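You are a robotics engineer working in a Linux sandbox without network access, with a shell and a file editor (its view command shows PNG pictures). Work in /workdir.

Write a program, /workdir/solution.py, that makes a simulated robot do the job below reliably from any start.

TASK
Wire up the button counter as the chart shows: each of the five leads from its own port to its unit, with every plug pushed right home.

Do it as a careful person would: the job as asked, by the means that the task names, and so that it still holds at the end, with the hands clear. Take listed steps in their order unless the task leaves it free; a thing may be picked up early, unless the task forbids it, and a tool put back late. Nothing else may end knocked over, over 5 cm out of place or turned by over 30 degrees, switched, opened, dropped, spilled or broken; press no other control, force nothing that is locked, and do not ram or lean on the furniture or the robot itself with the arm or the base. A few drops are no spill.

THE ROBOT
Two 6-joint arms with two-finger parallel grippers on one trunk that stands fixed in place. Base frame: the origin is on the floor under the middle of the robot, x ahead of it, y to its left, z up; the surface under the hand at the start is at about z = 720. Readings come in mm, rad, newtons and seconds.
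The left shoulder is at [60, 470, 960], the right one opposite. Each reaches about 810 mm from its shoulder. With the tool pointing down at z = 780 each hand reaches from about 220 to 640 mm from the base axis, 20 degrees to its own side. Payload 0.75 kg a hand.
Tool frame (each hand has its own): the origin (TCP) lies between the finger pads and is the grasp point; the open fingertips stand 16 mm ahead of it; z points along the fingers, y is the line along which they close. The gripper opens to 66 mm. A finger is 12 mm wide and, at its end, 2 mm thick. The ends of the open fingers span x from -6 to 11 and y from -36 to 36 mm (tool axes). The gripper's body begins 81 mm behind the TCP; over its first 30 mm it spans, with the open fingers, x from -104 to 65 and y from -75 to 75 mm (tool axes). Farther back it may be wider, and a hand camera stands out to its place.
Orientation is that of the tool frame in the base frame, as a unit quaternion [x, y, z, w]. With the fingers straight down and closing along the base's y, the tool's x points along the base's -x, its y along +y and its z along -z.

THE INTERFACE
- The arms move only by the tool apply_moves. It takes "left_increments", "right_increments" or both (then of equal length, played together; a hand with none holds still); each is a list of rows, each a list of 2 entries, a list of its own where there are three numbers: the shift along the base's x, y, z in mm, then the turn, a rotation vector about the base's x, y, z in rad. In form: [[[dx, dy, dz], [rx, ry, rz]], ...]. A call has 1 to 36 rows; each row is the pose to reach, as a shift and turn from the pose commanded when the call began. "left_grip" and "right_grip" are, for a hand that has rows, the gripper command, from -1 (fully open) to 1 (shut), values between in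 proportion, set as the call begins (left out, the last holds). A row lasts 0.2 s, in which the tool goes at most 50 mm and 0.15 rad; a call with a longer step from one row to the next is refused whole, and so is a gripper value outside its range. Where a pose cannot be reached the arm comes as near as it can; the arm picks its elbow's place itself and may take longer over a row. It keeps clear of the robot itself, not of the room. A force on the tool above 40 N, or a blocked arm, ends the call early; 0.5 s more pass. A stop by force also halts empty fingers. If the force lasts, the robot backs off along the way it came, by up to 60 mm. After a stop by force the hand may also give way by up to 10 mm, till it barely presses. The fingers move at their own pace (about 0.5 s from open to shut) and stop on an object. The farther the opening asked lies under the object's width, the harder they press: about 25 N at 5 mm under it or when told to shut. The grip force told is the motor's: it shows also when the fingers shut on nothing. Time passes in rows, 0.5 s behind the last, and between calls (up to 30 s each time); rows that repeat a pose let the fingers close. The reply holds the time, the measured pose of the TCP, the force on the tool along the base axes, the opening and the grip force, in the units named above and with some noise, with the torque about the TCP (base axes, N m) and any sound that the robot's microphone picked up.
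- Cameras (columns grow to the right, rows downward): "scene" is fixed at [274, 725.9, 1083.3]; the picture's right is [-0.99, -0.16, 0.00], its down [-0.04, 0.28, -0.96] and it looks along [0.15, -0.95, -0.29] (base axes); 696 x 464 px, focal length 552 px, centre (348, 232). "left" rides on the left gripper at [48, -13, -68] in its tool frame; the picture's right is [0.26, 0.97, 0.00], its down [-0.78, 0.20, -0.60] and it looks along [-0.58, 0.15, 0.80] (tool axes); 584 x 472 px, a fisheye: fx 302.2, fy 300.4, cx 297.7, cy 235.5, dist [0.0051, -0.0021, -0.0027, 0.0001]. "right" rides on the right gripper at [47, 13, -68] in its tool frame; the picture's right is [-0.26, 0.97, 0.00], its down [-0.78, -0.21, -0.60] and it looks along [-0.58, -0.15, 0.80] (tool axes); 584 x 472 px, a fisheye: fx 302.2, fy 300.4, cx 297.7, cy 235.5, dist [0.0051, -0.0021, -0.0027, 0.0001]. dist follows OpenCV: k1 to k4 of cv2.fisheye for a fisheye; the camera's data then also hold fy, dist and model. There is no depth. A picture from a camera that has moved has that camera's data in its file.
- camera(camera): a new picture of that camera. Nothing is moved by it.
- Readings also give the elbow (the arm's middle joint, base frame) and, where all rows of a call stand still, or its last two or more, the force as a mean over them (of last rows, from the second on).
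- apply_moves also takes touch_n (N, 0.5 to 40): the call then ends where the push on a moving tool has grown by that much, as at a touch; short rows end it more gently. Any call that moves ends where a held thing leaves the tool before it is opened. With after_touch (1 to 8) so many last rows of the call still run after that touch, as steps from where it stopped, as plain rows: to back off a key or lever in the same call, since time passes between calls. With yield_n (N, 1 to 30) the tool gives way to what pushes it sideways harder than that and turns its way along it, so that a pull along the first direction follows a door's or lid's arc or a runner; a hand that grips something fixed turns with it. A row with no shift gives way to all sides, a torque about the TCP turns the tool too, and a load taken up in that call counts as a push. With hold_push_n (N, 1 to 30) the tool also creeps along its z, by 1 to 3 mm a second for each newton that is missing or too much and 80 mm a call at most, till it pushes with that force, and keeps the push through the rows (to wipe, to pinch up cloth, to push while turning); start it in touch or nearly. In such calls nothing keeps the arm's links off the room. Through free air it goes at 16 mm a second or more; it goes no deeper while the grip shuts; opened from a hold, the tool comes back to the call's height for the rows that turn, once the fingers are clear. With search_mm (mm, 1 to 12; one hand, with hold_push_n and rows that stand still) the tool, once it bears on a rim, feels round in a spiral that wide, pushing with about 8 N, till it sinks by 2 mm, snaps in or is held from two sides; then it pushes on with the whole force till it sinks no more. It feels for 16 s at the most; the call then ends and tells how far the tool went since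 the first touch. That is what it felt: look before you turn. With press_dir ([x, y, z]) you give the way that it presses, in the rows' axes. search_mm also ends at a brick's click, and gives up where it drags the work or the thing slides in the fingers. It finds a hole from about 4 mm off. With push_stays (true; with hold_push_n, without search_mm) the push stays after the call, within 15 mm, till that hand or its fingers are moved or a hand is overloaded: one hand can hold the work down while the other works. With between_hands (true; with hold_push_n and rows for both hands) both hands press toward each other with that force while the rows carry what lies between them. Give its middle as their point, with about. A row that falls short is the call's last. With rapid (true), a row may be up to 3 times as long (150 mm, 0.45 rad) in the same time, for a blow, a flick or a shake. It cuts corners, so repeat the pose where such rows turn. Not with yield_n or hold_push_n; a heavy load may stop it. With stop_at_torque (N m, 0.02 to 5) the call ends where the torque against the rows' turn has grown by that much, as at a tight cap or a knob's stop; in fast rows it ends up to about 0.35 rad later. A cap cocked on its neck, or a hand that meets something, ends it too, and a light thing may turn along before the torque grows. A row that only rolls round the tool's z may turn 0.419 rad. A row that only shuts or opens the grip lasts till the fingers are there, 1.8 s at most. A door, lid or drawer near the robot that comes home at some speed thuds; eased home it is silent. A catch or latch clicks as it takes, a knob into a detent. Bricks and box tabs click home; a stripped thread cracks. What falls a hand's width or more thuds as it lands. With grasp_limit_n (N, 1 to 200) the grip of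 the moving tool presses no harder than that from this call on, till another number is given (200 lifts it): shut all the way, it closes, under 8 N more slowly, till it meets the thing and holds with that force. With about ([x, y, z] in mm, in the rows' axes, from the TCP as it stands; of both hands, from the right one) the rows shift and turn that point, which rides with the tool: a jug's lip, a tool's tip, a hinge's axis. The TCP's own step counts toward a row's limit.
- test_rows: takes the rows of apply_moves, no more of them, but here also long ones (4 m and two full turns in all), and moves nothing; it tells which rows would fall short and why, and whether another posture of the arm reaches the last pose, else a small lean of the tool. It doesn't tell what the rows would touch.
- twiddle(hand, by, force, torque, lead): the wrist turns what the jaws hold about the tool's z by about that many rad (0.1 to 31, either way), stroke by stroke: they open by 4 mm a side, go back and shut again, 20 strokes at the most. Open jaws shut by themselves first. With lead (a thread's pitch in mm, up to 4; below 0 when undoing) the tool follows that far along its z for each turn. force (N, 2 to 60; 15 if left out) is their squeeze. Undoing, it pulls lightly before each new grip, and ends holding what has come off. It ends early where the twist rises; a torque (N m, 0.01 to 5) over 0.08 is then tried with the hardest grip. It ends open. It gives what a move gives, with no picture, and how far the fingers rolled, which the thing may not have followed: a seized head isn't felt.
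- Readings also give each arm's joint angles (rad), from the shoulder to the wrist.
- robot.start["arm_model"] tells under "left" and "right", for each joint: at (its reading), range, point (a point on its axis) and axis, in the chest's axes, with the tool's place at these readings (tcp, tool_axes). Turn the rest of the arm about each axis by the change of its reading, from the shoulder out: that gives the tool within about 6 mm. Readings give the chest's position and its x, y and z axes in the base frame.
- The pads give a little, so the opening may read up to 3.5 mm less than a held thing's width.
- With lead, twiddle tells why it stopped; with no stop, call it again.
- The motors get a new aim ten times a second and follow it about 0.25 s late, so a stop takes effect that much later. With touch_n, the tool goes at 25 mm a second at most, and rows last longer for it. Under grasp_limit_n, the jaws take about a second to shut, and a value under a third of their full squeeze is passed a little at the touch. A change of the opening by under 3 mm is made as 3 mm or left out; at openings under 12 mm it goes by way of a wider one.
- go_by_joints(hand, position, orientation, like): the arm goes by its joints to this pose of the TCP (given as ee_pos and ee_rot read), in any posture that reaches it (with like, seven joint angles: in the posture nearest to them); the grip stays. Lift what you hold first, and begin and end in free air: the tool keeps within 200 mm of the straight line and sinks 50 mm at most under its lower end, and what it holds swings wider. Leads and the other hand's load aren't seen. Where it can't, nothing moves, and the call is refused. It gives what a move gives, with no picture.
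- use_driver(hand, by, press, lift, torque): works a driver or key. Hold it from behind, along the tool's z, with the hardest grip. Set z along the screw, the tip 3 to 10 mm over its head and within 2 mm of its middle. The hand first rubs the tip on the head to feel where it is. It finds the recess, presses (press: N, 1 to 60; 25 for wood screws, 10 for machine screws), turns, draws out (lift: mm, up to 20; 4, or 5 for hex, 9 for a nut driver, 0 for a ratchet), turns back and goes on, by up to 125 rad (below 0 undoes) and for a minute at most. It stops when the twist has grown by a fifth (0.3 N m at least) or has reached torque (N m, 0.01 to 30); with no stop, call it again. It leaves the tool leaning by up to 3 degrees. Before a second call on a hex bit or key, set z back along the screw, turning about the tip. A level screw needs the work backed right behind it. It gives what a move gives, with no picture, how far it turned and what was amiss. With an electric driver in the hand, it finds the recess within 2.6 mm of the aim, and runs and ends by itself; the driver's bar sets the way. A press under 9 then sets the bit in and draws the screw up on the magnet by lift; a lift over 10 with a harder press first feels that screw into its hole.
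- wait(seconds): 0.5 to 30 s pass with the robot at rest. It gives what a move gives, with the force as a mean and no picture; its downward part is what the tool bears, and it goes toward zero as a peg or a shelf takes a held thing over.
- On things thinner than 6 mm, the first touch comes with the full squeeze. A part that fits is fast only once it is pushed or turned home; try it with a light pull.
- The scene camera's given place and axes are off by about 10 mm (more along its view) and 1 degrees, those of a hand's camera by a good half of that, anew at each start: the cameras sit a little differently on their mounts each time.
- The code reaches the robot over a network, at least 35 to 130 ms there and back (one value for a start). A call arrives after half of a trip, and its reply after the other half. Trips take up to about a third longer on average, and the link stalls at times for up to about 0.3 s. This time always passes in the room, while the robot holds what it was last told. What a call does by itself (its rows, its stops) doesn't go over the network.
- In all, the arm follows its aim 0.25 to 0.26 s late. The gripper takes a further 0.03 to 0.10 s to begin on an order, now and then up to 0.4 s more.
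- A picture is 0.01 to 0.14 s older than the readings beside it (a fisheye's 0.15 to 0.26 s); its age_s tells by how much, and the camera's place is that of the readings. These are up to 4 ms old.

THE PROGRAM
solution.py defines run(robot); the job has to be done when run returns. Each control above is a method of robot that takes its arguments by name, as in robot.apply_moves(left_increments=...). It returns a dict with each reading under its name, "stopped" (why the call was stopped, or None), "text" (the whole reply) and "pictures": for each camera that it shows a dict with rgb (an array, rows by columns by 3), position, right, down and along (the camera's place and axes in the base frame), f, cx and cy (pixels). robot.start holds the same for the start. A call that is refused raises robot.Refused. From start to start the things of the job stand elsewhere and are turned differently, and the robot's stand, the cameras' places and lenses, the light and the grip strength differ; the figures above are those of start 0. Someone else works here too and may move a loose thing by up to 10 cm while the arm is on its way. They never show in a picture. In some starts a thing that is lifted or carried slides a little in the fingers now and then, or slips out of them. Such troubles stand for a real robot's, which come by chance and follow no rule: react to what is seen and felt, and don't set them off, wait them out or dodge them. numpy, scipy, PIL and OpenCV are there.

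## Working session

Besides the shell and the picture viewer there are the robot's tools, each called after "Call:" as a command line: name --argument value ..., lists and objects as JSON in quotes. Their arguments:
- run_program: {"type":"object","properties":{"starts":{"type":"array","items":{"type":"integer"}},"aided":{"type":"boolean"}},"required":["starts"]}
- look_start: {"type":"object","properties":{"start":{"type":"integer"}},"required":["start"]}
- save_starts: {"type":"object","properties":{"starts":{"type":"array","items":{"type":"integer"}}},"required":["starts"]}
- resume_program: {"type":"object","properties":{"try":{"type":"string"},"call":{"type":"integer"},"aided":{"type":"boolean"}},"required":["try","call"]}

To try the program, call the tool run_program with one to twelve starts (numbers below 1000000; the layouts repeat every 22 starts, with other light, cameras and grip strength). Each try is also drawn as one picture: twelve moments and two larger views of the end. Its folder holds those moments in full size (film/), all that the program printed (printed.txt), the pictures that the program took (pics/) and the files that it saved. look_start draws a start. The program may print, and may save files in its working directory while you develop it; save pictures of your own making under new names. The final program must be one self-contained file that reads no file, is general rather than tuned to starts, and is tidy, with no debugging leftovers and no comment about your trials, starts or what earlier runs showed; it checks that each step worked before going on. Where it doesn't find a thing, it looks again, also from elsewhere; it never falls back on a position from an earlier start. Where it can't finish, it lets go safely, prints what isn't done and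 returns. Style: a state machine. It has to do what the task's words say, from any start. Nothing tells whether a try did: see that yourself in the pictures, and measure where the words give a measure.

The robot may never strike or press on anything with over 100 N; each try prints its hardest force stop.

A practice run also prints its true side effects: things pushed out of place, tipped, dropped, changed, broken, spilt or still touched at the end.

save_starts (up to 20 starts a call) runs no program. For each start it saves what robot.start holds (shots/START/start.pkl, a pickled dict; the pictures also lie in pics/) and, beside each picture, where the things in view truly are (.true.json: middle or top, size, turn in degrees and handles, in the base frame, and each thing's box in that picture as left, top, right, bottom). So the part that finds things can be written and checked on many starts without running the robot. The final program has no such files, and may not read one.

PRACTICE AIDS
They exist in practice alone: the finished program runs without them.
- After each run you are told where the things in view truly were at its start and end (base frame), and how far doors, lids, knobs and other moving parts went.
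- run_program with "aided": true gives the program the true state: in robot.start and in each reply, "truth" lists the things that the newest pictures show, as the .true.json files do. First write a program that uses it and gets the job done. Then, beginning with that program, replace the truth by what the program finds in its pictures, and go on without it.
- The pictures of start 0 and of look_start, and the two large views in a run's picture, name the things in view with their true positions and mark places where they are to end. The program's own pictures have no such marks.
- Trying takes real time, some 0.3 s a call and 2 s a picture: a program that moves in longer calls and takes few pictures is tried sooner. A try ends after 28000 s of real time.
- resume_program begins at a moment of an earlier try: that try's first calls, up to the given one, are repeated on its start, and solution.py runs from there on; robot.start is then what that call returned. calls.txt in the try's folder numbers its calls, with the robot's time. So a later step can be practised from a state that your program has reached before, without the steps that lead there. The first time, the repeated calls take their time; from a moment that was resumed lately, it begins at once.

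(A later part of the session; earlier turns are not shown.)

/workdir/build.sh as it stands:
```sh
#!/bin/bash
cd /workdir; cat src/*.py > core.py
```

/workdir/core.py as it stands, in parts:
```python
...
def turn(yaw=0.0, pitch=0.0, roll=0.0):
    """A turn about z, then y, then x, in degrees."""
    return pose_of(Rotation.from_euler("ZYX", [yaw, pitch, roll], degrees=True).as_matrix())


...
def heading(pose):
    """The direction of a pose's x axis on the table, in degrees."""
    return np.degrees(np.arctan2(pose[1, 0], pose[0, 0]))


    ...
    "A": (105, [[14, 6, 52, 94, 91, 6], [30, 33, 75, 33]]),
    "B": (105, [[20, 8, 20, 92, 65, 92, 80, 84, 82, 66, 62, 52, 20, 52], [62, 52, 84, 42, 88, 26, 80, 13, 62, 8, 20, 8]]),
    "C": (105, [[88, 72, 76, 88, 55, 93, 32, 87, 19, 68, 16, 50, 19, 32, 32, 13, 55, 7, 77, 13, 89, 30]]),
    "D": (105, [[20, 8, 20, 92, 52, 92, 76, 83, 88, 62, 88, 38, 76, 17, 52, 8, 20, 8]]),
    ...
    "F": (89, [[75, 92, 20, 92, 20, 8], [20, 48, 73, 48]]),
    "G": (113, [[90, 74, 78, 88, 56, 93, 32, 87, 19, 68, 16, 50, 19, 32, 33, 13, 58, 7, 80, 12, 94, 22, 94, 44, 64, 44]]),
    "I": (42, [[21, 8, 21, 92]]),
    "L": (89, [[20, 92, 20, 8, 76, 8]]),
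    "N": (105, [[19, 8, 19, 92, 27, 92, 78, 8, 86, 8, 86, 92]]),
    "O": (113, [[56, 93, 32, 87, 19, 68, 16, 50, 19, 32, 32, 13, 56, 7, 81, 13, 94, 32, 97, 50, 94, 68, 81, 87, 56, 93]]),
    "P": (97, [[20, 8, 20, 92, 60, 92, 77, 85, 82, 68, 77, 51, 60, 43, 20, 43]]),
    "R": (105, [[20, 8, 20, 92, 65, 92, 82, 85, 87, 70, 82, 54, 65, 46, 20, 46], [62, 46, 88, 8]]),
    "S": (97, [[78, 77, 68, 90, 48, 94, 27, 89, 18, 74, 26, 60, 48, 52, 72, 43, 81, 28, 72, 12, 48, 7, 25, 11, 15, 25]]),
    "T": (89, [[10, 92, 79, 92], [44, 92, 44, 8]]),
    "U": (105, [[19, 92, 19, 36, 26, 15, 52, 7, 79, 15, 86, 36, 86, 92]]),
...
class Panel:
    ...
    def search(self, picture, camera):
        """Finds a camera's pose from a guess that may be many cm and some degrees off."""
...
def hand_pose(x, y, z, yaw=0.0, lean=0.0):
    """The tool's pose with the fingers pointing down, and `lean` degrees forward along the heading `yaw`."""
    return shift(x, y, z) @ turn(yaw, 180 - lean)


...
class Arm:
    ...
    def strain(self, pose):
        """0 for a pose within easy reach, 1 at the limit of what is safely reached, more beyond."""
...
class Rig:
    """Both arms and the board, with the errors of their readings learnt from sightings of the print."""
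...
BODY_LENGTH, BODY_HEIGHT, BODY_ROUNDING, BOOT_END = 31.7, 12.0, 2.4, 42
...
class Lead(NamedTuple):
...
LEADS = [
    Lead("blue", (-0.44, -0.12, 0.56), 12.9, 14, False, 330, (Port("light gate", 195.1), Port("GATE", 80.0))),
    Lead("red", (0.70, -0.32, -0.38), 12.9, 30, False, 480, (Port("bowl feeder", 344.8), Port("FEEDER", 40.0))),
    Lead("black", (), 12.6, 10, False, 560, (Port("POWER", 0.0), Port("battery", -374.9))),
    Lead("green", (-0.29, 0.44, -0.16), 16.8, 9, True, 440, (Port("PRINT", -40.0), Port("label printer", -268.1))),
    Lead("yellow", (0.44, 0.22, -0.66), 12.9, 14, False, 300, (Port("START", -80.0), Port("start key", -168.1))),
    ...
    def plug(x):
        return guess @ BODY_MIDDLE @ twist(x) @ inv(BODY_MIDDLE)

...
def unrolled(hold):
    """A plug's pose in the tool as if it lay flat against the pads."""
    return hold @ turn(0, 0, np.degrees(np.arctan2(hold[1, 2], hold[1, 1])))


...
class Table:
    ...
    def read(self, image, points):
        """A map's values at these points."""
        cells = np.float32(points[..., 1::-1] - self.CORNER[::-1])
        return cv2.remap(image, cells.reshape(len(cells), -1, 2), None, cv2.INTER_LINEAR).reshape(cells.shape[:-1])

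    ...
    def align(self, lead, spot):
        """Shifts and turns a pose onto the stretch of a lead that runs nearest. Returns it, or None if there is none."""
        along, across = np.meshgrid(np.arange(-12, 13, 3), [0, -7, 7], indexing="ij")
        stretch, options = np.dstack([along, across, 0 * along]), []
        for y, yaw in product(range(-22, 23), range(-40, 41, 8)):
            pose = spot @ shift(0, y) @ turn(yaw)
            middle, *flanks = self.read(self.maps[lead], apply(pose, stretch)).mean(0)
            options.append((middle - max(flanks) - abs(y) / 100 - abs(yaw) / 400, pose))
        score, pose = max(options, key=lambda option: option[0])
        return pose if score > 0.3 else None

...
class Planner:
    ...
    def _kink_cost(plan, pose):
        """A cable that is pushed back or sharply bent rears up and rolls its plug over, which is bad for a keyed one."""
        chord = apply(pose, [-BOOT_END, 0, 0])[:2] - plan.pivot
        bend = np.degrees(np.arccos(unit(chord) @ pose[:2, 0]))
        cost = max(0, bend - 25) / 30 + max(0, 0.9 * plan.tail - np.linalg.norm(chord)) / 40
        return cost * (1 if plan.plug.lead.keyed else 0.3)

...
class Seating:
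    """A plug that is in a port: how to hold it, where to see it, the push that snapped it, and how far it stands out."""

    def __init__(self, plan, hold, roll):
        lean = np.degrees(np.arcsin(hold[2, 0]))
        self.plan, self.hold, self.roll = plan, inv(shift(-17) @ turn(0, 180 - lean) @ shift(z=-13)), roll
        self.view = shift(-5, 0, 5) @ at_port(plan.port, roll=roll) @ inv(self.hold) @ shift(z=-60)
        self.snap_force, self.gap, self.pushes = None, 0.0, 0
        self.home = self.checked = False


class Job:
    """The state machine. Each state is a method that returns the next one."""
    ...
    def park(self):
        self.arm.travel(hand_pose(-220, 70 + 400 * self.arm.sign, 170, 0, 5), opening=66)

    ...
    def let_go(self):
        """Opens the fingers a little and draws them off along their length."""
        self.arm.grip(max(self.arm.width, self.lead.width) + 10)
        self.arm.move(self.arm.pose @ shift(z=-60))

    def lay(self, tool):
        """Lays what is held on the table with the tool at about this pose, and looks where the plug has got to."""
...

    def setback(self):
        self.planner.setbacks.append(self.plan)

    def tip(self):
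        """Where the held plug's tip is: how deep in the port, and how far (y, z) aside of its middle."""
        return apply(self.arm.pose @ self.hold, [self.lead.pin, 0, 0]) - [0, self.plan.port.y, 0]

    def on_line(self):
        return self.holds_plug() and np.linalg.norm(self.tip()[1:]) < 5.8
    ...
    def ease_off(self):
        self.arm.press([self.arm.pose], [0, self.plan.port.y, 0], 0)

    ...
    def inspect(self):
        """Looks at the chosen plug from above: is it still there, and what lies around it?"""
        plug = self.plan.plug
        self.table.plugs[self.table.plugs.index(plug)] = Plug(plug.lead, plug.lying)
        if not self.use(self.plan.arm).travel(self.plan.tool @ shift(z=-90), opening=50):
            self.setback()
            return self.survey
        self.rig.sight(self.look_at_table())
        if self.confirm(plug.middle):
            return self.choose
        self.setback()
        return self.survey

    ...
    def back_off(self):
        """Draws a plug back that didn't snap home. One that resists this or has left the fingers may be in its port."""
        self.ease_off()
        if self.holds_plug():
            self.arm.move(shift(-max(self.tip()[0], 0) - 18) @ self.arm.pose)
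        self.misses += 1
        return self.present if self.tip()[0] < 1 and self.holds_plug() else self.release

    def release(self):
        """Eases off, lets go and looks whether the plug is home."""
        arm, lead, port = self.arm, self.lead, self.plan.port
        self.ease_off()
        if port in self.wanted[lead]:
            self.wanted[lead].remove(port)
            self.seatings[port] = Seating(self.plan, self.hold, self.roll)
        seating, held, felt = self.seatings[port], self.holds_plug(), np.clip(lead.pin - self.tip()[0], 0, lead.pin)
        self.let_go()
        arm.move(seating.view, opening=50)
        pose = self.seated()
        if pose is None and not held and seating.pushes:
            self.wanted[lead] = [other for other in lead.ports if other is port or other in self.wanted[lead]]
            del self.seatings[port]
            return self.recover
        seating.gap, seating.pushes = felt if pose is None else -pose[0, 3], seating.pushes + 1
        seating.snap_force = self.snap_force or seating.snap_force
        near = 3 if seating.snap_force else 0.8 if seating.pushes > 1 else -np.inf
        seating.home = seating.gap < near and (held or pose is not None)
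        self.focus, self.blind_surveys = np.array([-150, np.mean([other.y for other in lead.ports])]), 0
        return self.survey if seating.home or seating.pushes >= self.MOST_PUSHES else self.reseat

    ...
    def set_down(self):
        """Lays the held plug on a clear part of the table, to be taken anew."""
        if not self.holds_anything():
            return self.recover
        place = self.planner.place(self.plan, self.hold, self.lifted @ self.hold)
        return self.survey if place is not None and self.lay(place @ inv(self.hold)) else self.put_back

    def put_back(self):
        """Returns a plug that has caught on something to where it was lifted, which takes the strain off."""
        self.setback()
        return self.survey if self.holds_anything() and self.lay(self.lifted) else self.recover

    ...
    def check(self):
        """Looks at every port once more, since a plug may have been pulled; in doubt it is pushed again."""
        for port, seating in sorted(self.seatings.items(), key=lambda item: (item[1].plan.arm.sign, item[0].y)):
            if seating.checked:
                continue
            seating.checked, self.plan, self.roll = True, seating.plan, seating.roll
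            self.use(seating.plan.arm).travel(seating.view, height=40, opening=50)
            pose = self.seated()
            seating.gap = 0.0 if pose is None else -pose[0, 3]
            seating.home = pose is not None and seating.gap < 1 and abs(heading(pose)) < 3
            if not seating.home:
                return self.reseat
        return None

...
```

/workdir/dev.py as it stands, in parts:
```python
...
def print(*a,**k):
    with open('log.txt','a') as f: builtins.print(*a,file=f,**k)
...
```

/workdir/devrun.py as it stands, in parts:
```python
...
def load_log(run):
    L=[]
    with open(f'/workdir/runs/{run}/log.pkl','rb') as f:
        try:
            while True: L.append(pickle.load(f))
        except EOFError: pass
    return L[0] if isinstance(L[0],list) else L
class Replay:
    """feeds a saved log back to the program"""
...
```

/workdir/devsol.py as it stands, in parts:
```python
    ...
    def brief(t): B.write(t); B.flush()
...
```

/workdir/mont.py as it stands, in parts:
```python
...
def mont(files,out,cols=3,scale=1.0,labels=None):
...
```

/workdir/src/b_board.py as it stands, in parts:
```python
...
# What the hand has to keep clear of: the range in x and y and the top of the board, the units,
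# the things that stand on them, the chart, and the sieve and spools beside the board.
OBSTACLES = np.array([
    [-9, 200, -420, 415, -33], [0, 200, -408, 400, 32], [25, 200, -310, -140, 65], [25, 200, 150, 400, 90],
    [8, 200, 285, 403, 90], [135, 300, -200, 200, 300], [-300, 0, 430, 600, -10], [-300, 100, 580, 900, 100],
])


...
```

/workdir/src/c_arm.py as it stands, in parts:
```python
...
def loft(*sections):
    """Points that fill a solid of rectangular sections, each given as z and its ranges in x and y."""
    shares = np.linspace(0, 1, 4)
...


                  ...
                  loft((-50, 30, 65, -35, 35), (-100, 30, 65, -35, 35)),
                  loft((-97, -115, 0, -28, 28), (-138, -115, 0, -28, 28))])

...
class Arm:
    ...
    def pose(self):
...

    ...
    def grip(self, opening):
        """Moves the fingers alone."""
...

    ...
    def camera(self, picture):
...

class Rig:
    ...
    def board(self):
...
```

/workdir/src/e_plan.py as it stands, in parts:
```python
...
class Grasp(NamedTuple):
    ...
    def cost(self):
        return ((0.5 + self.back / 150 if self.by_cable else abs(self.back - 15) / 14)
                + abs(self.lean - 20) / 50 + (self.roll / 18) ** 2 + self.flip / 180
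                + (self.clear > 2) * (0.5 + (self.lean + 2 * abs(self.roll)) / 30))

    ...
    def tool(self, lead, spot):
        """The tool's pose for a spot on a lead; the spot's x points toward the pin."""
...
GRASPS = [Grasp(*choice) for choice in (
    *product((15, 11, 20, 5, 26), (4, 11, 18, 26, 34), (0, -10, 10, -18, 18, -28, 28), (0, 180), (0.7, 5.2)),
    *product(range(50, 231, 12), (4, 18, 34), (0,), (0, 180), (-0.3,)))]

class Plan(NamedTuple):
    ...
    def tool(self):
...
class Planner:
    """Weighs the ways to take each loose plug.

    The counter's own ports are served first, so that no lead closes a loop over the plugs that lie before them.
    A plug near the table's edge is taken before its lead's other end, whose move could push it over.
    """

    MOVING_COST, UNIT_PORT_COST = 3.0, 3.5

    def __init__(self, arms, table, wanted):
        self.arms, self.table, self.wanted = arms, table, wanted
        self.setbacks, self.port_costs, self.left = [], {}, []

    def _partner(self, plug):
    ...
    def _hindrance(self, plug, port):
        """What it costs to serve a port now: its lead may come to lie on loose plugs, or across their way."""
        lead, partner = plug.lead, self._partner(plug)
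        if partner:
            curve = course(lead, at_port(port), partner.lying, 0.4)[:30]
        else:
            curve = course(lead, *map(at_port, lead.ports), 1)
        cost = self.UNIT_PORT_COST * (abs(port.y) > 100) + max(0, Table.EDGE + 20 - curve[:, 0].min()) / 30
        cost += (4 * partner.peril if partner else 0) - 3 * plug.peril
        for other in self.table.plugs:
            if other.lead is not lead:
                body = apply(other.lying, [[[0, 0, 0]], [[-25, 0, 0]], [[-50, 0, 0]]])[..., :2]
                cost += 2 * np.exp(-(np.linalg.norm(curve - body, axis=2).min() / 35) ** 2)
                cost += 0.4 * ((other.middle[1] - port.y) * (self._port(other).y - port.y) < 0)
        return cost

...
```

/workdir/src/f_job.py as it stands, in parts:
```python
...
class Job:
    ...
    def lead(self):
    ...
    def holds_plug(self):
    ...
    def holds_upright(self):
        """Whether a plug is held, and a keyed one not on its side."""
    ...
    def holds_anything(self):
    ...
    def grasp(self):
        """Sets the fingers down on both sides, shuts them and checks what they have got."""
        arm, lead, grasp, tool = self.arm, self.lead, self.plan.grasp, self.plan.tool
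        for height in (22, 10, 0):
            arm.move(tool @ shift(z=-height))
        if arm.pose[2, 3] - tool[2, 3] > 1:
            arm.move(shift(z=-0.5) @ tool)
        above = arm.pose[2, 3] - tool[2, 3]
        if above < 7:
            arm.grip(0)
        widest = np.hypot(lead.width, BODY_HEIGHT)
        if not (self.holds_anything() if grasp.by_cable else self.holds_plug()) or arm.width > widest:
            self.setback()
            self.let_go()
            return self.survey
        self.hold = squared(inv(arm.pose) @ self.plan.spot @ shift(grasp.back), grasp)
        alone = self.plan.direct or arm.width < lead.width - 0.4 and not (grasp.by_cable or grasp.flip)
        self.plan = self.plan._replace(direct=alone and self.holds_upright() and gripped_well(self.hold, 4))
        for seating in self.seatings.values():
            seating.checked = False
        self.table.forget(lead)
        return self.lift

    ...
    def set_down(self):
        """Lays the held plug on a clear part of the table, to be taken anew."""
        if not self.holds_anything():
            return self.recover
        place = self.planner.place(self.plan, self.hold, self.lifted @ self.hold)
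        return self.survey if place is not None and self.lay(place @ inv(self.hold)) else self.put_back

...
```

```bash
cd /workdir && cat > gstat.py <<'E'
import re,sys,collections
S=collections.defaultdict(list)
for d in sys.argv[1:]:
    for l in open(d+'/brief.txt'):
        m=re.search(r'^\s*(\d+) (\w+)\((-?\d+),(-?\d+),(-?\d+)\)(\??) [rl]\(([^)]*)\)[^:]*:(.*)',l)
        if not m: continue
        g=[float(x) for x in m[7].split(',')]; g+=[0,0,.7][:5-len(g)]; w=re.search(r' w(\d+\.\d)',m[8])
        k=('cable',g[0]>120,m[6]) if g[0]>32 else ('body',abs(g[2]),g[4],m[2]=='gre')
        S[k].append(('A' if 'APPROACH-FAIL' in m[8][:15] else 'F' if 'GRASP-FAIL' in m[8] else 'ok',w and float(w[1])))
for k in sorted(S,key=str):
    c=collections.Counter(a for a,b in S[k]); print(k,dict(c),[b for a,b in S[k] if b is not None][:22] if len(S[k])<40 else '')
E
python gstat.py runs/02[5-7]_*
```

```text
('body', 0, 0.7, False) {'ok': 153} 
('body', 0, 0.7, True) {'ok': 67, 'A': 3} 
('body', 0.0, 5.2, False) {'ok': 2} [12.0, 12.0]
('body', 0.0, 5.2, True) {'ok': 4} [15.8, 15.8, 16.2, 11.0]
('body', 10.0, 0.7, False) {'ok': 38} [12.1, 12.1, 12.1, 11.8, 12.1, 12.0, 10.9, 12.0, 11.9, 11.9, 12.0, 12.5, 11.9, 12.1, 11.8, 11.8, 12.0, 11.9, 11.9, 11.9, 11.9, 11.9]
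('body', 10.0, 0.7, True) {'ok': 11} [16.1, 15.8, 11.0, 15.9, 16.1, 15.8, 15.8, 15.9, 16.4, 15.9, 16.9]
('body', 18.0, 0.7, False) {'ok': 9} [12.2, 12.4, 12.5, 12.4, 11.1, 13.3, 13.2, 11.9, 11.9]
('body', 18.0, 0.7, True) {'ok': 3, 'F': 1} [16.7, 16.6, 16.8, 0.0]
('body', 28.0, 0.7, False) {'F': 1} [0.0]
('body', 28.0, 0.7, True) {'F': 2} [0.0, 0.0]
('cable', False, '') {'ok': 21, 'F': 1} [2.4, 3.0, 3.1, 2.9, 1.7, 2.8, 2.6, 2.6, 2.4, 2.2, 2.6, 3.1, 3.1, 2.2, 2.6, 3.1, 2.5, 2.9, 0.0, 2.2, 2.3, 2.4]
('cable', False, '?') {'ok': 12, 'F': 25} [3.0, 0.8, 1.1, 0.2, 0.0, 0.0, 0.1, 0.2, 0.1, 0.2, 0.0, 0.2, 0.7, 1.0, 1.0, 1.0, 0.6, 0.8, 1.0, 0.7, 1.0, 1.1]
('cable', True, '') {'ok': 2} [2.0, 2.0]
('cable', True, '?') {'F': 8, 'ok': 9, 'A': 4} [0.0, 2.3, 0.0, 0.0, 1.4, 3.4, 0.4, 0.0, 0.0, 0.0, 0.0, 2.0, 1.3, 2.8, 2.2, 2.3]
```

```bash
cd /workdir && cat > ed.py <<'E'
def edit(p,*pairs):
    s=open(p).read()
    for a,b in pairs:
        assert s.count(a)==1,(p,a,s.count(a)); s=s.replace(a,b)
    open(p,'w').write(s)
E
python - <<'E'
from ed import edit
edit('src/b_board.py',
('''# the things that stand on them, the chart, and the sieve and spools beside the board.''','''# the things that stand on them, the chart, the sieves beside the board, and the wall at the table's end.'''),
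('''[-300, 100, 580, 900, 100],
''','''[-300, 100, 580, 900, 100],
    [-600, 300, -900, -592, 900],
'''))
edit('src/c_arm.py',
('''                  loft((-97, -115, 0, -28, 28), (-138, -115, 0, -28, 28))])''','''                  loft((-97, -115, 0, -28, 28), (-138, -115, 0, -28, 28)),
                  loft((-140, -42, 42, -42, 42), (-240, -42, 42, -42, 42))])'''))
edit('src/e_plan.py',
('''    *product((15, 11, 20, 5, 26), (4, 11, 18, 26, 34), (0, -10, 10, -18, 18, -28, 28), (0, 180), (0.7, 5.2)),
''','''    *product((15, 11, 20, 5, 26), (4, 11, 18, 26, 34), (0, -10, 10, -15, 15, -20, 20), (0, 180), (0.7,)),
    *product((15, 11, 20, 5, 26), (4, 11, 18), (0,), (0, 180), (5.2,)),
'''),
("+ (self.clear > 2) * (0.5 + (self.lean + 2 * abs(self.roll)) / 30))","+ (self.clear > 2) * (0.5 + self.lean / 30))"),
('''    A plug near the table's edge is taken before its lead's other end, whose move could push it over.
''','''    A plug near the table's edge is taken before its lead's other end, whose move could push it over,
    and one that lies below other leads' ports before their plugs bar the way to it.
'''),
('''        cost += (4 * partner.peril if partner else 0) - 3 * plug.peril
''','''        cost += (4 * partner.peril if partner else 0) - 3 * plug.peril
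        if any(abs(plug.middle[1] - above.y) < 80 for other in LEADS if other is not lead for above in self.wanted[other]):
            cost -= 6 * np.clip((plug.middle[0] + 70) / 25, 0, 1)
'''))
edit('src/f_job.py',
('''        above = arm.pose[2, 3] - tool[2, 3]
        if above < 7:
            arm.grip(0)
        widest = np.hypot(lead.width, BODY_HEIGHT)
        if not (self.holds_anything() if grasp.by_cable else self.holds_plug()) or arm.width > widest:
''','''        shut = arm.pose[2, 3] - tool[2, 3] < 7 and arm.grip(0) and arm.width < np.hypot(lead.width, BODY_HEIGHT)
        if not (shut and (self.holds_anything() if grasp.by_cable else self.holds_plug())):
'''),
('''        place = self.planner.place(self.plan, self.hold, self.lifted @ self.hold)
''','''        if self.holds_plug() and not self.holds_upright():
            self.hold = unrolled(self.hold) @ turn(0, 0, 45 * (-1) ** len(self.planner.left))
        place = self.planner.place(self.plan, self.hold, self.lifted @ self.hold)
'''),
('''        """Lays the held plug on a clear part of the table, to be taken anew."""''','''        """Lays the held plug on a clear part of the table, to be taken anew. A keyed one on its side is tipped over."""'''))
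E
./build.sh; cat > solution.py <<'E'
import sys; sys.path.insert(0,'/workdir')
import numpy as np
from devrun import load_log
def run(robot):
    k=load_log('027_start18')[484][1]; rows=k['right_increments']; print(np.round(np.array(rows).reshape(-1,6),2))
    robot.camera(camera='right'); last=np.zeros(6)
    for row in np.array(rows).reshape(-1,6)[:4]:
      for i in range(2):
        d=(row-last)/2
        r=robot.apply_moves(right_increments=[[d[:3].tolist(),d[3:].tolist()]]*3)
        print(r['right_ee_pos'],r['right_force'],r['right_torque'],r['right_grip_width'],r['stopped'])
      last=row; robot.camera(camera='right')
    robot.camera(camera='scene')
E
```

```text
(no output)
```

Call:
resume_program --try "027_start18" --call 483 --aided true

```text
start 18: the program ran to its end; ended at 747 s after 14 calls; force stops 0; side effects: count red lead is still touched; count green lead is still touched; picture: runs/028_start18/film.png
truly, at the start (base frame, mm): blue lead middle [506.0, 5.0, 722.0]; blue plug middle [507.0, 191.0, 726.0], turned 0.0 degrees; blue plug middle [509.0, -181.0, 726.0], turned -180.0 degrees; red lead middle [330.0, -12.0, 722.0]; red plug middle [302.0, 261.0, 726.0], turned 6.0 degrees; red plug middle [356.0, -285.0, 726.0], turned -176.0 degrees; black lead middle [365.0, -214.0, 722.0]; black plug middle [362.0, 90.0, 726.0], turned 0.0 degrees; black plug middle [367.0, -518.0, 726.0], turned -180.0 degrees; green lead middle [467.0, -154.0, 722.0]; green plug middle [467.0, 87.0, 726.0], turned 9.0 degrees; green plug middle [433.0, -394.0, 726.0], turned 174.0 degrees; yellow lead middle [447.0, -113.0, 724.0]; yellow plug middle [408.0, 59.0, 726.0], turned 13.0 degrees; yellow plug middle [494.0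, -282.0, 726.0], turned -162.0 degrees
truly, at the end (base frame, mm): blue lead middle [453.0, -17.0, 735.0]; blue plug middle [533.0, 95.0, 766.0], turned -90.0 degrees; red lead middle [447.0, 55.0, 736.0]; red plug middle [541.0, 245.0, 766.0], turned -90.0 degrees; red plug middle [541.0, -60.0, 766.0], turned -90.0 degrees; black lead middle [408.0, -285.0, 733.0]; black plug middle [530.0, -100.0, 765.0], turned -90.0 degrees; black plug middle [530.0, -475.0, 766.0], turned -90.0 degrees; green lead middle [435.0, -215.0, 736.0]; green plug middle [528.0, -138.0, 764.0], turned -97.0 degrees; green plug middle [530.0, -367.0, 766.0], turned -91.0 degrees; yellow lead middle [438.0, -222.0, 747.0]; yellow plug middle [533.0, -180.0, 766.0], turned -90.0 degrees; yellow plug middle [533.0, -268.0, 766.0], turned -90.0 degrees; new sieve middle [387.0, 390.0, 733.0], turned -90.0 degrees; clamp nut middle [457.0, 600.0, 869.0], turned -90.0 degrees
[[-23.13  28.42  -6.77  -0.01   0.01   0.  ]
 [-43.28  51.99  -5.74  -0.01   0.01   0.01]
 [-63.43  75.53  -4.62  -0.01   0.01   0.01]
 [-73.09  86.81  -4.06  -0.01   0.01   0.01]
 [-75.85  90.04  -3.89  -0.01   0.01   0.01]
 [-75.85  90.04  -3.89  -0.01   0.01   0.01]]
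[447.9, -108.2, 741.7] [-1.2, -5.5, 2.8] [-0.03, -0.04, 0.13] 3.5 None
[446.2, -102.6, 739.9] [-0.9, -8.7, 4.8] [-0.06, -0.09, 0.0] 3.5 None
[445.5, -98.9, 741.3] [2.2, -8.8, 4.7] [-0.04, -0.04, 0.04] 3.5 None
[445.7, -95.0, 742.6] [3.8, -12.7, 5.5] [-0.05, -0.05, 0.06] 3.5 None
[445.4, -91.4, 743.6] [5.2, -13.7, 6.4] [-0.11, -0.07, 0.07] 3.5 None
[446.0, -87.0, 745.4] [6.7, -15.3, 6.5] [-0.11, -0.09, 0.02] 3.5 None
[445.7, -85.0, 745.5] [6.8, -17.8, 7.5] [-0.14, -0.07, 0.07] 3.5 None
[450.2, -86.9, 746.3] [2.8, 1.5, 0.0] [-0.07, 0.0, 0.04] 3.2 stopped in row 3 (right hand): the arm was blocked; the commanded pose is now the measured one
```

```bash
cd /workdir && ls runs/028_start18/pics | head -20; python - <<'E'
import cv2,glob; from mont import mont
f=[x for x in sorted(glob.glob('runs/028_start18/pics/*right.png'))]; f=f[-5:]
ims=[cv2.imread(x)[:350,40:550] for x in f[::2]]
im=cv2.imread(sorted(glob.glob('runs/028_start18/film/*'))[-1]); print(im.shape)
s=cv2.imread(sorted(glob.glob('runs/028_start18/pics/*scene.png'))[-1]); ims.append(cv2.resize(s[150:325,200:455],(510,350),interpolation=cv2.INTER_CUBIC))
mont(ims,'tmp/v.png',2,1.1)
E
```

```text
535_right.json
535_right.png
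538_right.json
538_right.png
541_right.json
541_right.png
544_right.json
544_right.png
547_right.json
547_right.png
548_scene.json
548_scene.png
(400, 640, 3)
```

View /workdir/tmp/v.png

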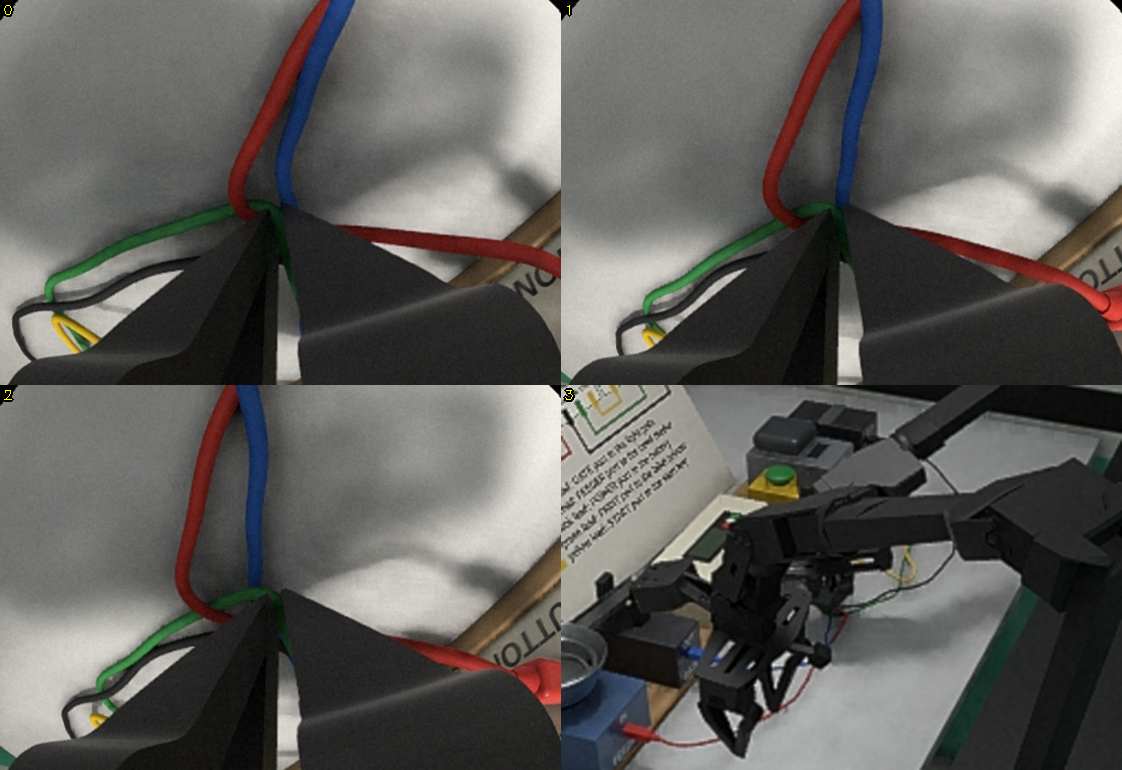

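```bash
cd /workdir && cp /dev/null tmp/x; printf "import sys; sys.path.insert(0,'/workdir')\nfrom devsol import run\n" > solution.py; cat > gapstat.py <<'E'
import re,sys,collections,numpy as np
S=collections.defaultdict(list); none=collections.Counter()
for d in sys.argv[1:]:
    for l in open(d+'/log.txt'):
        m=re.match(r'\s+gap (.*?) (None|-?\d+\.\d) (\S+) true \[\s*(\S+)',l)
        if not m or 'nan' in m[4]: continue
        if m[2]=='None': none[m[1]]+=1; continue
        S[m[1]].append((float(m[2])-float(m[4]),float(m[3]),float(m[4])))
for k,v in S.items():
    v=np.array(v); print('%14s'%k,len(v),'none',none[k],'err mean %.2f sd %.2f min %.1f max %.1f'%(v[:,0].mean(),v[:,0].std(),v[:,0].min(),v[:,0].max()),'yaw sd %.1f'%v[:,1].std(),'true>1:',[(round(a+c,1),c,b) for a,b,c in v.tolist() if c>1])
E
python gapstat.py runs/02[5-7]_*
```

```text
         START 45 none 0 err mean 0.28 sd 0.25 min -0.2 max 0.8 yaw sd 0.5 true>1: []
         POWER 48 none 0 err mean 0.09 sd 1.09 min -2.4 max 4.2 yaw sd 0.6 true>1: []
         PRINT 44 none 0 err mean -0.54 sd 0.53 min -1.7 max 0.6 yaw sd 0.9 true>1: [(1.1, 1.2, -1.2)]
   bowl feeder 42 none 0 err mean 0.29 sd 0.31 min -0.3 max 1.1 yaw sd 0.3 true>1: []
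 label printer 50 none 0 err mean -0.09 sd 0.49 min -0.9 max 1.5 yaw sd 1.6 true>1: [(3.4, 3.2, -5.7), (1.1, 1.2, -4.9), (0.9, 1.2, -4.2)]
          GATE 46 none 0 err mean 0.22 sd 0.47 min -1.4 max 1.1 yaw sd 0.7 true>1: []
       battery 43 none 6 err mean -0.33 sd 0.70 min -1.3 max 1.0 yaw sd 0.8 true>1: []
        FEEDER 45 none 0 err mean 0.14 sd 0.31 min -0.8 max 0.9 yaw sd 0.3 true>1: []
    light gate 49 none 0 err mean 0.71 sd 0.67 min -0.8 max 2.6 yaw sd 0.5 true>1: []
     start key 43 none 4 err mean 0.32 sd 0.33 min -0.7 max 0.9 yaw sd 0.5 true>1: []
```

```bash
cd /workdir && python - <<'E'
from ed import edit
edit('src/f_job.py',
("        self.home = self.checked = False\n","        self.home = self.checked = self.strained = False\n"),
('''    def setback(self):
        self.planner.setbacks.append(self.plan)
''','''    def setback(self):
        self.planner.setbacks.append(self.plan)

    def note_tug(self):
        """What was carried has caught on something, so any plug that was home may have been pulled."""
        for seating in self.seatings.values():
            seating.strained = True
'''),
('''        self.setback()
        return self.survey if self.holds_anything() and self.lay(self.lifted) else self.recover
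''','''        self.setback()
        self.note_tug()
        return self.survey if self.holds_anything() and self.lay(self.lifted) else self.recover
'''),
('''        if not self.holds_anything():
            return self.recover
        if self.holds_plug()''','''        if not self.holds_anything():
            return self.put_back
        if self.holds_plug()'''),
('''        seating.home = seating.gap < near and (held or pose is not None)
''','''        seating.home, seating.strained = seating.gap < near and (held or pose is not None), False
'''),
('''            seating.home = pose is not None and seating.gap < 1 and abs(heading(pose)) < 3
''','''            seating.home = not (pose is None or seating.strained) and seating.gap < 1 and abs(heading(pose)) < 3
'''),
('''"""Looks at every port once more, since a plug may have been pulled; in doubt it is pushed again."""''','''"""Looks at every port once more, since a plug may have been pulled; in any doubt it is pushed again."""'''),
('''            self.ease_off()
            self.let_go() if self.tip()[0] > 1 else self.put_back()
''','''            self.ease_off()
            if self.tip()[0] < 1:
                self.lay(self.lifted)
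            if self.arm.squeeze > 5:
                self.let_go()
'''),
('''    """A plug that is in a port: how to hold it, where to see it, the push that snapped it, and how far it stands out."""''','''    """A plug that is in a port: how to hold and see it, the push that snapped it home, and how far it stands out."""'''),
('''        """Lays the held plug on a clear part of the table, to be taken anew. A keyed one on its side is tipped over."""''','''        """Lays the held plug on a clear spot, to be taken anew. A keyed one that is on its side is tipped over."""'''),
)
edit('src/e_plan.py',
('''        """A cable that is pushed back or sharply bent rears up and rolls its plug over, which is bad for a keyed one."""''','''        """A cable that is pushed back or sharply bent rears up and rolls its plug, which is bad for a keyed one."""'''),
('''        if any(abs(plug.middle[1] - above.y) < 80 for other in LEADS if other is not lead for above in self.wanted[other]):
''','''        empty = [socket for other in LEADS if other is not lead for socket in self.wanted[other]]
        if any(abs(plug.middle[1] - socket.y) < 80 for socket in empty):
'''))
edit('src/d_plugs.py',('''"""Shifts and turns a pose onto the stretch of a lead that runs nearest. Returns it, or None if there is none."""''','''"""Shifts and turns a pose onto the nearest stretch of a lead. Returns it, or None if there is none."""'''))
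edit('src/b_board.py',
("[[20, 8, 20, 92, 65, 92, 80, 84, 82, 66, 62, 52, 20, 52], [62, 52,","[[20, 8, 20, 92, 65, 92, 80, 84, 82, 66, 62, 52, 20, 52],\n                [62, 52,"),
("16, 50, 19, 32, 33, 13, 58, 7, 80, 12,","16, 50, 19, 32, 33, 13, 58, 7,\n                 80, 12,"),
("16, 50, 19, 32, 32, 13, 56, 7, 81, 13,","16, 50, 19, 32, 32, 13, 56, 7,\n                 81, 13,"),
("26, 60, 48, 52, 72, 43,","26, 60, 48, 52,\n                72, 43,"))
s=open('src/a_geometry.py').read()
open('src/a_geometry.py','w').write('''"""Wires up the button counter: five leads, each from its own port to its unit, with every plug pushed home.

The hands' cameras first find the board by the print on the units' fronts, which also teaches the errors
of the arms' readings. Then, plug by plug, the program finds it on the table by its colour, takes it,
measures how it sits in the fingers, feels it into its port and pushes till it snaps home. A plug that lies
awkwardly or under another lead is first laid somewhere handier. At the end every port is checked again.
The state machine is the class Job.
"""

'''+s)
E
./build.sh; python -c "import core"; awk 'length>120{print FILENAME": "FNR": "length}' src/*.py; python -m pyflakes core.py 2>&1 | head; cp core.py cores/core_029.py; cp core.py solution.py
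```

```text
python3.13: No module named pyflakes
```

```bash
cd /workdir && cat reach.py | head -20; python - <<'E'
from core import *; from devrun import *
r=Replay('027_start18'); rig=Rig(r)
for bx in (496.7,546.7):
  for by in (-50,-150):
    rig.board_offset=np.array([bx-520,by+70,0,0])
    print(bx,by,[[round(float(a.strain(hand_pose(x,70+400*a.sign,z,0,l))),2) for x,z,l in ((-220,170,5),(-200,170,25),(-180,170,30),(-160,170,35))] for a in rig.arms])
E
```

```text
from exp import *
import json,glob
class F: pass
def mk(s):
    f=F(); f.start=pickle.load(open(f'shots/{s}/start.pkl','rb')); return Rig(f)
if __name__=='__main__':
  rig=mk(0); print(rig.arms[0].linkage.range.T, rig.arms[1].linkage.range.T)
  for bx,by in [(496.7,-50),(546.7,-50),(496.7,-100),(546.7,-100)]:
    rig.board_offset=np.array([bx-520,by+70,0,0]); print('board',bx,by)
    for lead in LEADS:
        for name,y in lead.ports.items():
            s='%-14s'%name
            for a in rig.arms:
                if (a.side=='left' and y<-50) or (a.side=='right' and y>200): continue
                s+=' '+a.side[0]+':'
                for lean in (10,18,26,34):
                    best=min((max(a.strain(shift(x,y)@turn(0,0,roll)@grip(lean,back=16,deep=15)) for x in(0,-50))+abs(roll)*1e-4,roll) for roll in ((0,) if lead.colour=='green' else (0,-15,15,-30,30)))
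                    z=max(a.strain(shift(x,y)@grip(lean,back=16,deep=15)) for x in(0,-50))
                    s+=' %4.1f/%3.1f@%3d'%(min(z,9),min(best[0],9),best[1])
            print(s)
496.7 -50 [[0.01, 0.0, 0.0, 0.04], [0.03, 0.0, 0.0, 0.25]]
496.7 -150 [[0.0, 0.0, 0.0, 0.38], [0.0, 0.02, 0.01, 0.03]]
546.7 -50 [[0.0, 0.01, 0.01, 0.28], [0.0, 0.02, 0.05, 0.46]]
546.7 -150 [[0.0, 0.0, 0.12, 0.56], [0.0, 0.0, 0.0, 0.01]]
```

```bash
cd /workdir && sed -i 's/hand_pose(-220, 70 + 400 \* self.arm.sign, 170, 0, 5)/hand_pose(-200, 70 + 400 * self.arm.sign, 170, 0, 25)/' src/f_job.py && ./build.sh && cp core.py cores/core_029.py && cp core.py solution.py && grep -n "def park" -A2 solution.py
```

```text
1321:    def park(self):
1322-        self.arm.travel(hand_pose(-200, 70 + 400 * self.arm.sign, 170, 0, 25), opening=66)
1323-
```

Call:
run_program --starts '[57,58,61]'

```text
start 57: the program ran to its end; ended at 699 s after 465 calls; force stops 0; side effects: none; picture: runs/029_start57/film.png
truly, at the start (base frame, mm): blue lead middle [451.0, 66.0, 722.0]; blue plug middle [455.0, 252.0, 726.0], turned -1.0 degrees; blue plug middle [447.0, -120.0, 726.0], turned 179.0 degrees; red lead middle [310.0, -39.0, 722.0]; red plug middle [281.0, 234.0, 726.0], turned 6.0 degrees; red plug middle [339.0, -311.0, 726.0], turned -174.0 degrees; black lead middle [386.0, -273.0, 722.0]; black plug middle [404.0, 30.0, 726.0], turned -6.0 degrees; black plug middle [368.0, -577.0, 726.0], turned 177.0 degrees; green lead middle [442.0, -301.0, 722.0]; green plug middle [411.0, -59.0, 726.0], turned 5.0 degrees; green plug middle [475.0, -542.0, 726.0], turned -172.0 degrees; yellow lead middle [488.0, -182.0, 722.0]; yellow plug middle [475.0, -6.0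, 726.0], turned 4.0 degrees; yellow plug middle [501.0, -357.0, 726.0], turned -176.0 degrees
truly, at the end (base frame, mm): blue lead middle [435.0, 37.0, 747.0]; blue plug middle [533.0, 95.0, 766.0], turned 21.0 degrees; blue plug middle [533.0, -20.0, 766.0], turned -90.0 degrees; red lead middle [414.0, 91.0, 740.0]; red plug middle [541.0, 245.0, 766.0], turned -90.0 degrees; red plug middle [541.0, -60.0, 766.0], turned -90.0 degrees; black lead middle [402.0, -288.0, 738.0]; black plug middle [530.0, -100.0, 765.0], turned -90.0 degrees; black plug middle [530.0, -475.0, 767.0], turned -90.0 degrees; green lead middle [413.0, -259.0, 742.0]; green plug middle [530.0, -140.0, 766.0], turned -89.0 degrees; green plug middle [530.0, -368.0, 767.0], turned -90.0 degrees; yellow lead middle [439.0, -217.0, 744.0]; yellow plug middle [533.0, -180.0, 766.0], turned -90.0 degrees; yellow plug middle [533.0, -268.0, 766.0], turned -90.0 degrees; new sieve middle [387.0, 390.0, 733.0], turned -90.0 degrees
All five leads are plugged in.

start 58: the program ran to its end; ended at 767 s after 496 calls; force stops 0; side effects: none; picture: runs/029_start58/film.png
truly, at the start (base frame, mm): blue lead middle [403.0, 15.0, 722.0]; blue plug middle [375.0, 197.0, 726.0], turned 15.0 degrees; blue plug middle [385.0, -168.0, 726.0], turned 166.0 degrees; red lead middle [338.0, -37.0, 722.0]; red plug middle [324.0, 237.0, 726.0], turned 4.0 degrees; red plug middle [372.0, -308.0, 726.0], turned -164.0 degrees; black lead middle [359.0, -186.0, 722.0]; black plug middle [361.0, 115.0, 726.0], turned -2.0 degrees; black plug middle [366.0, -488.0, 726.0], turned -173.0 degrees; green lead middle [301.0, -198.0, 722.0]; green plug middle [243.0, 31.0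, 726.0], turned 32.0 degrees; green plug middle [291.0, -438.0, 726.0], turned 175.0 degrees; yellow lead middle [431.0, -231.0, 722.0]; yellow plug middle [464.0, -58.0, 726.0], turned -11.0 degrees; yellow plug middle [397.0, -403.0, 726.0], turned 169.0 degrees; new sieve middle [337.0, 390.0, 733.0], turned -90.0 degrees
truly, at the end (base frame, mm): blue lead middle [390.0, 59.0, 747.0]; blue plug middle [483.0, 95.0, 766.0], turned -90.0 degrees; blue plug middle [483.0, -20.0, 766.0], turned -90.0 degrees; red lead middle [364.0, 92.0, 740.0]; red plug middle [491.0, 245.0, 766.0], turned -90.0 degrees; red plug middle [491.0, -60.0, 766.0], turned -90.0 degrees; black lead middle [356.0, -273.0, 739.0]; black plug middle [481.0, -100.0, 766.0], turned -91.0 degrees; black plug middle [481.0, -475.0, 766.0], turned -90.0 degrees; green lead middle [364.0, -258.0, 742.0]; green plug middle [480.0, -140.0, 766.0], turned -90.0 degrees; green plug middle [480.0, -368.0, 766.0], turned -90.0 degrees; yellow lead middle [387.0, -223.0, 748.0]; yellow plug middle [483.0, -180.0, 766.0], turned -90.0 degrees; yellow plug middle [483.0, -268.0, 766.0], turned -90.0 degrees; new sieve middle [337.0, 390.0, 733.0], turned -90.0 degrees
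All five leads are plugged in.

start 61: the program ran to its end; ended at 84 s after 51 calls; force stops 0; side effects: none; picture: runs/029_start61/film.png
truly, at the start (base frame, mm): blue lead middle [380.0, 24.0, 722.0]; blue plug middle [380.0, 210.0, 726.0], turned 0.0 degrees; blue plug middle [380.0, -162.0, 726.0], turned 180.0 degrees; red lead middle [305.0, -79.0, 722.0]; red plug middle [319.0, 195.0, 726.0], turned -3.0 degrees; red plug middle [291.0, -353.0, 726.0], turned 177.0 degrees; black lead middle [239.0, -76.0, 722.0]; black plug middle [223.0, 227.0, 726.0], turned 3.0 degrees; black plug middle [255.0, -379.0, 726.0], turned -177.0 degrees; green lead middle [369.0, -238.0, 722.0]; green plug middle [366.0, 6.0, 726.0], turned 1.0 degrees; green plug middle [372.0, -481.0, 726.0], turned -179.0 degrees; yellow lead middle [443.0, -84.0, 722.0]; yellow plug middle [462.0, 91.0, 726.0], turned -6.0 degrees; yellow plug middle [423.0, -259.0, 726.0], turned 174.0 degrees; new sieve middle [337.0, 440.0, 733.0], turned -90.0 degrees
truly, at the end (base frame, mm): blue lead middle [380.0, 24.0, 722.0]; blue plug middle [380.0, 210.0, 726.0], turned 0.0 degrees; blue plug middle [380.0, -162.0, 726.0], turned 180.0 degrees; red lead middle [305.0, -79.0, 722.0]; red plug middle [319.0, 195.0, 726.0], turned -3.0 degrees; red plug middle [291.0, -353.0, 726.0], turned 177.0 degrees; black lead middle [239.0, -76.0, 722.0]; black plug middle [223.0, 227.0, 726.0], turned 3.0 degrees; black plug middle [255.0, -379.0, 726.0], turned -177.0 degrees; green lead middle [369.0, -238.0, 722.0]; green plug middle [366.0, 6.0, 726.0], turned 1.0 degrees; green plug middle [372.0, -481.0, 726.0], turned -179.0 degrees; yellow lead middle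 [443.0, -84.0, 722.0]; yellow plug middle [462.0, 91.0, 726.0], turned -6.0 degrees; yellow plug middle [423.0, -259.0, 726.0], turned 174.0 degrees; new sieve middle [337.0, 440.0, 733.0], turned -90.0 degrees
The counter and its units were not found.
Not pushed home: blue lead at light gate, blue lead at GATE, red lead at bowl feeder, red lead at FEEDER, black lead at POWER, black lead at battery, green lead at PRINT, green lead at label printer, yellow lead at START, yellow lead at start key
```

```bash
cd /workdir; ls runs/029_start61/pics | tr '\n' ' ' | cut -c1-900; python - <<'E'
import cv2,glob; from mont import mont
f=[x for x in sorted(glob.glob('runs/029_start61/pics/*.png')) if 'scene' not in x][2:]
sel=f[:6]+f[6:9]
mont([cv2.imread(x)[:350,40:550] for x in sel],'tmp/v.png',3,0.75,[x.split('/')[-1] for x in sel])
E
```

```text
000_left.json 000_left.png 000_right.json 000_right.png 000_scene.json 000_scene.png 004_right.json 004_right.png 007_right.json 007_right.png 009_right.json 009_right.png 012_right.json 012_right.png 014_right.json 014_right.png 017_right.json 017_right.png 021_left.json 021_left.png 024_left.json 024_left.png 026_left.json 026_left.png 029_left.json 029_left.png 031_left.json 031_left.png 033_left.json 033_left.png 036_left.json 036_left.png 038_left.json 038_left.png 041_left.json 041_left.png 043_left.json 043_left.png 045_left.json 045_left.png 048_left.json 048_left.png 050_left.json 050_left.png 052_left.json 052_left.png 055_left.json 055_left.png 057_left.json 057_left.png 059_left.json 059_left.png 062_left.json 062_left.png 
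```

View /workdir/tmp/v.png

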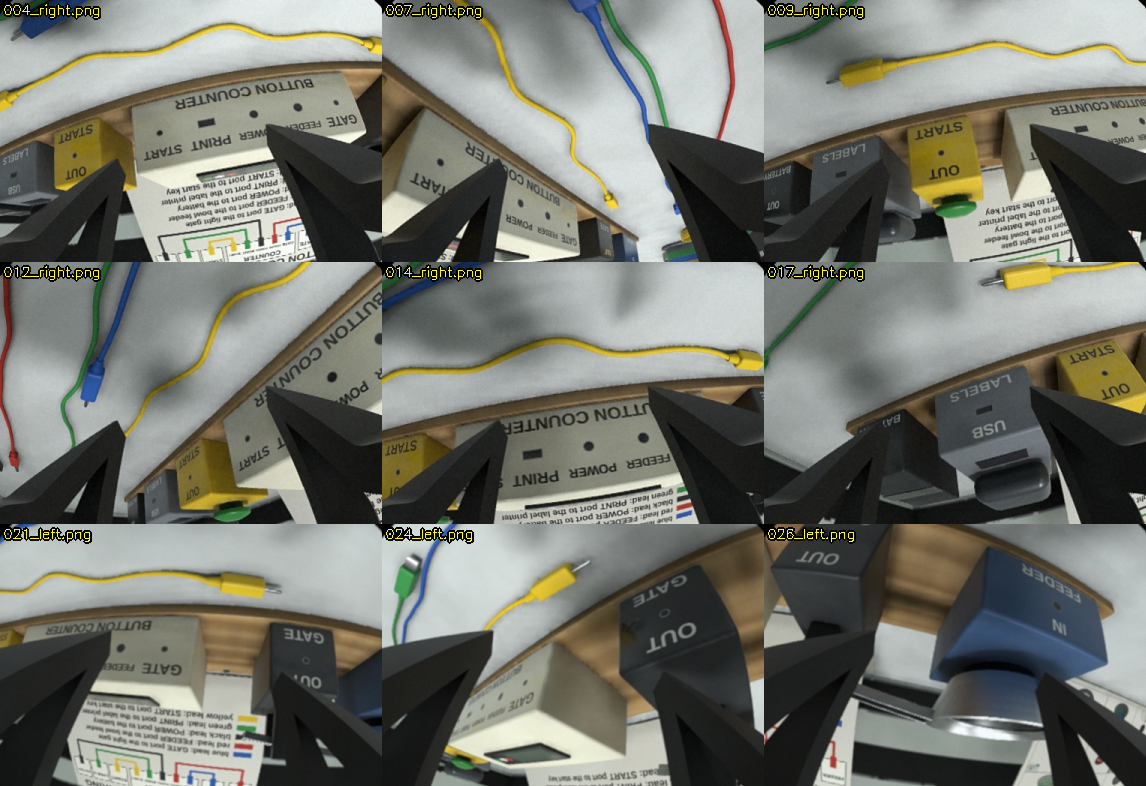

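Call:
save_starts --starts '[61]'

```text
shots/61: start.pkl, pics/000_scene.true.json, pics/000_right.true.json, pics/000_left.true.json
```

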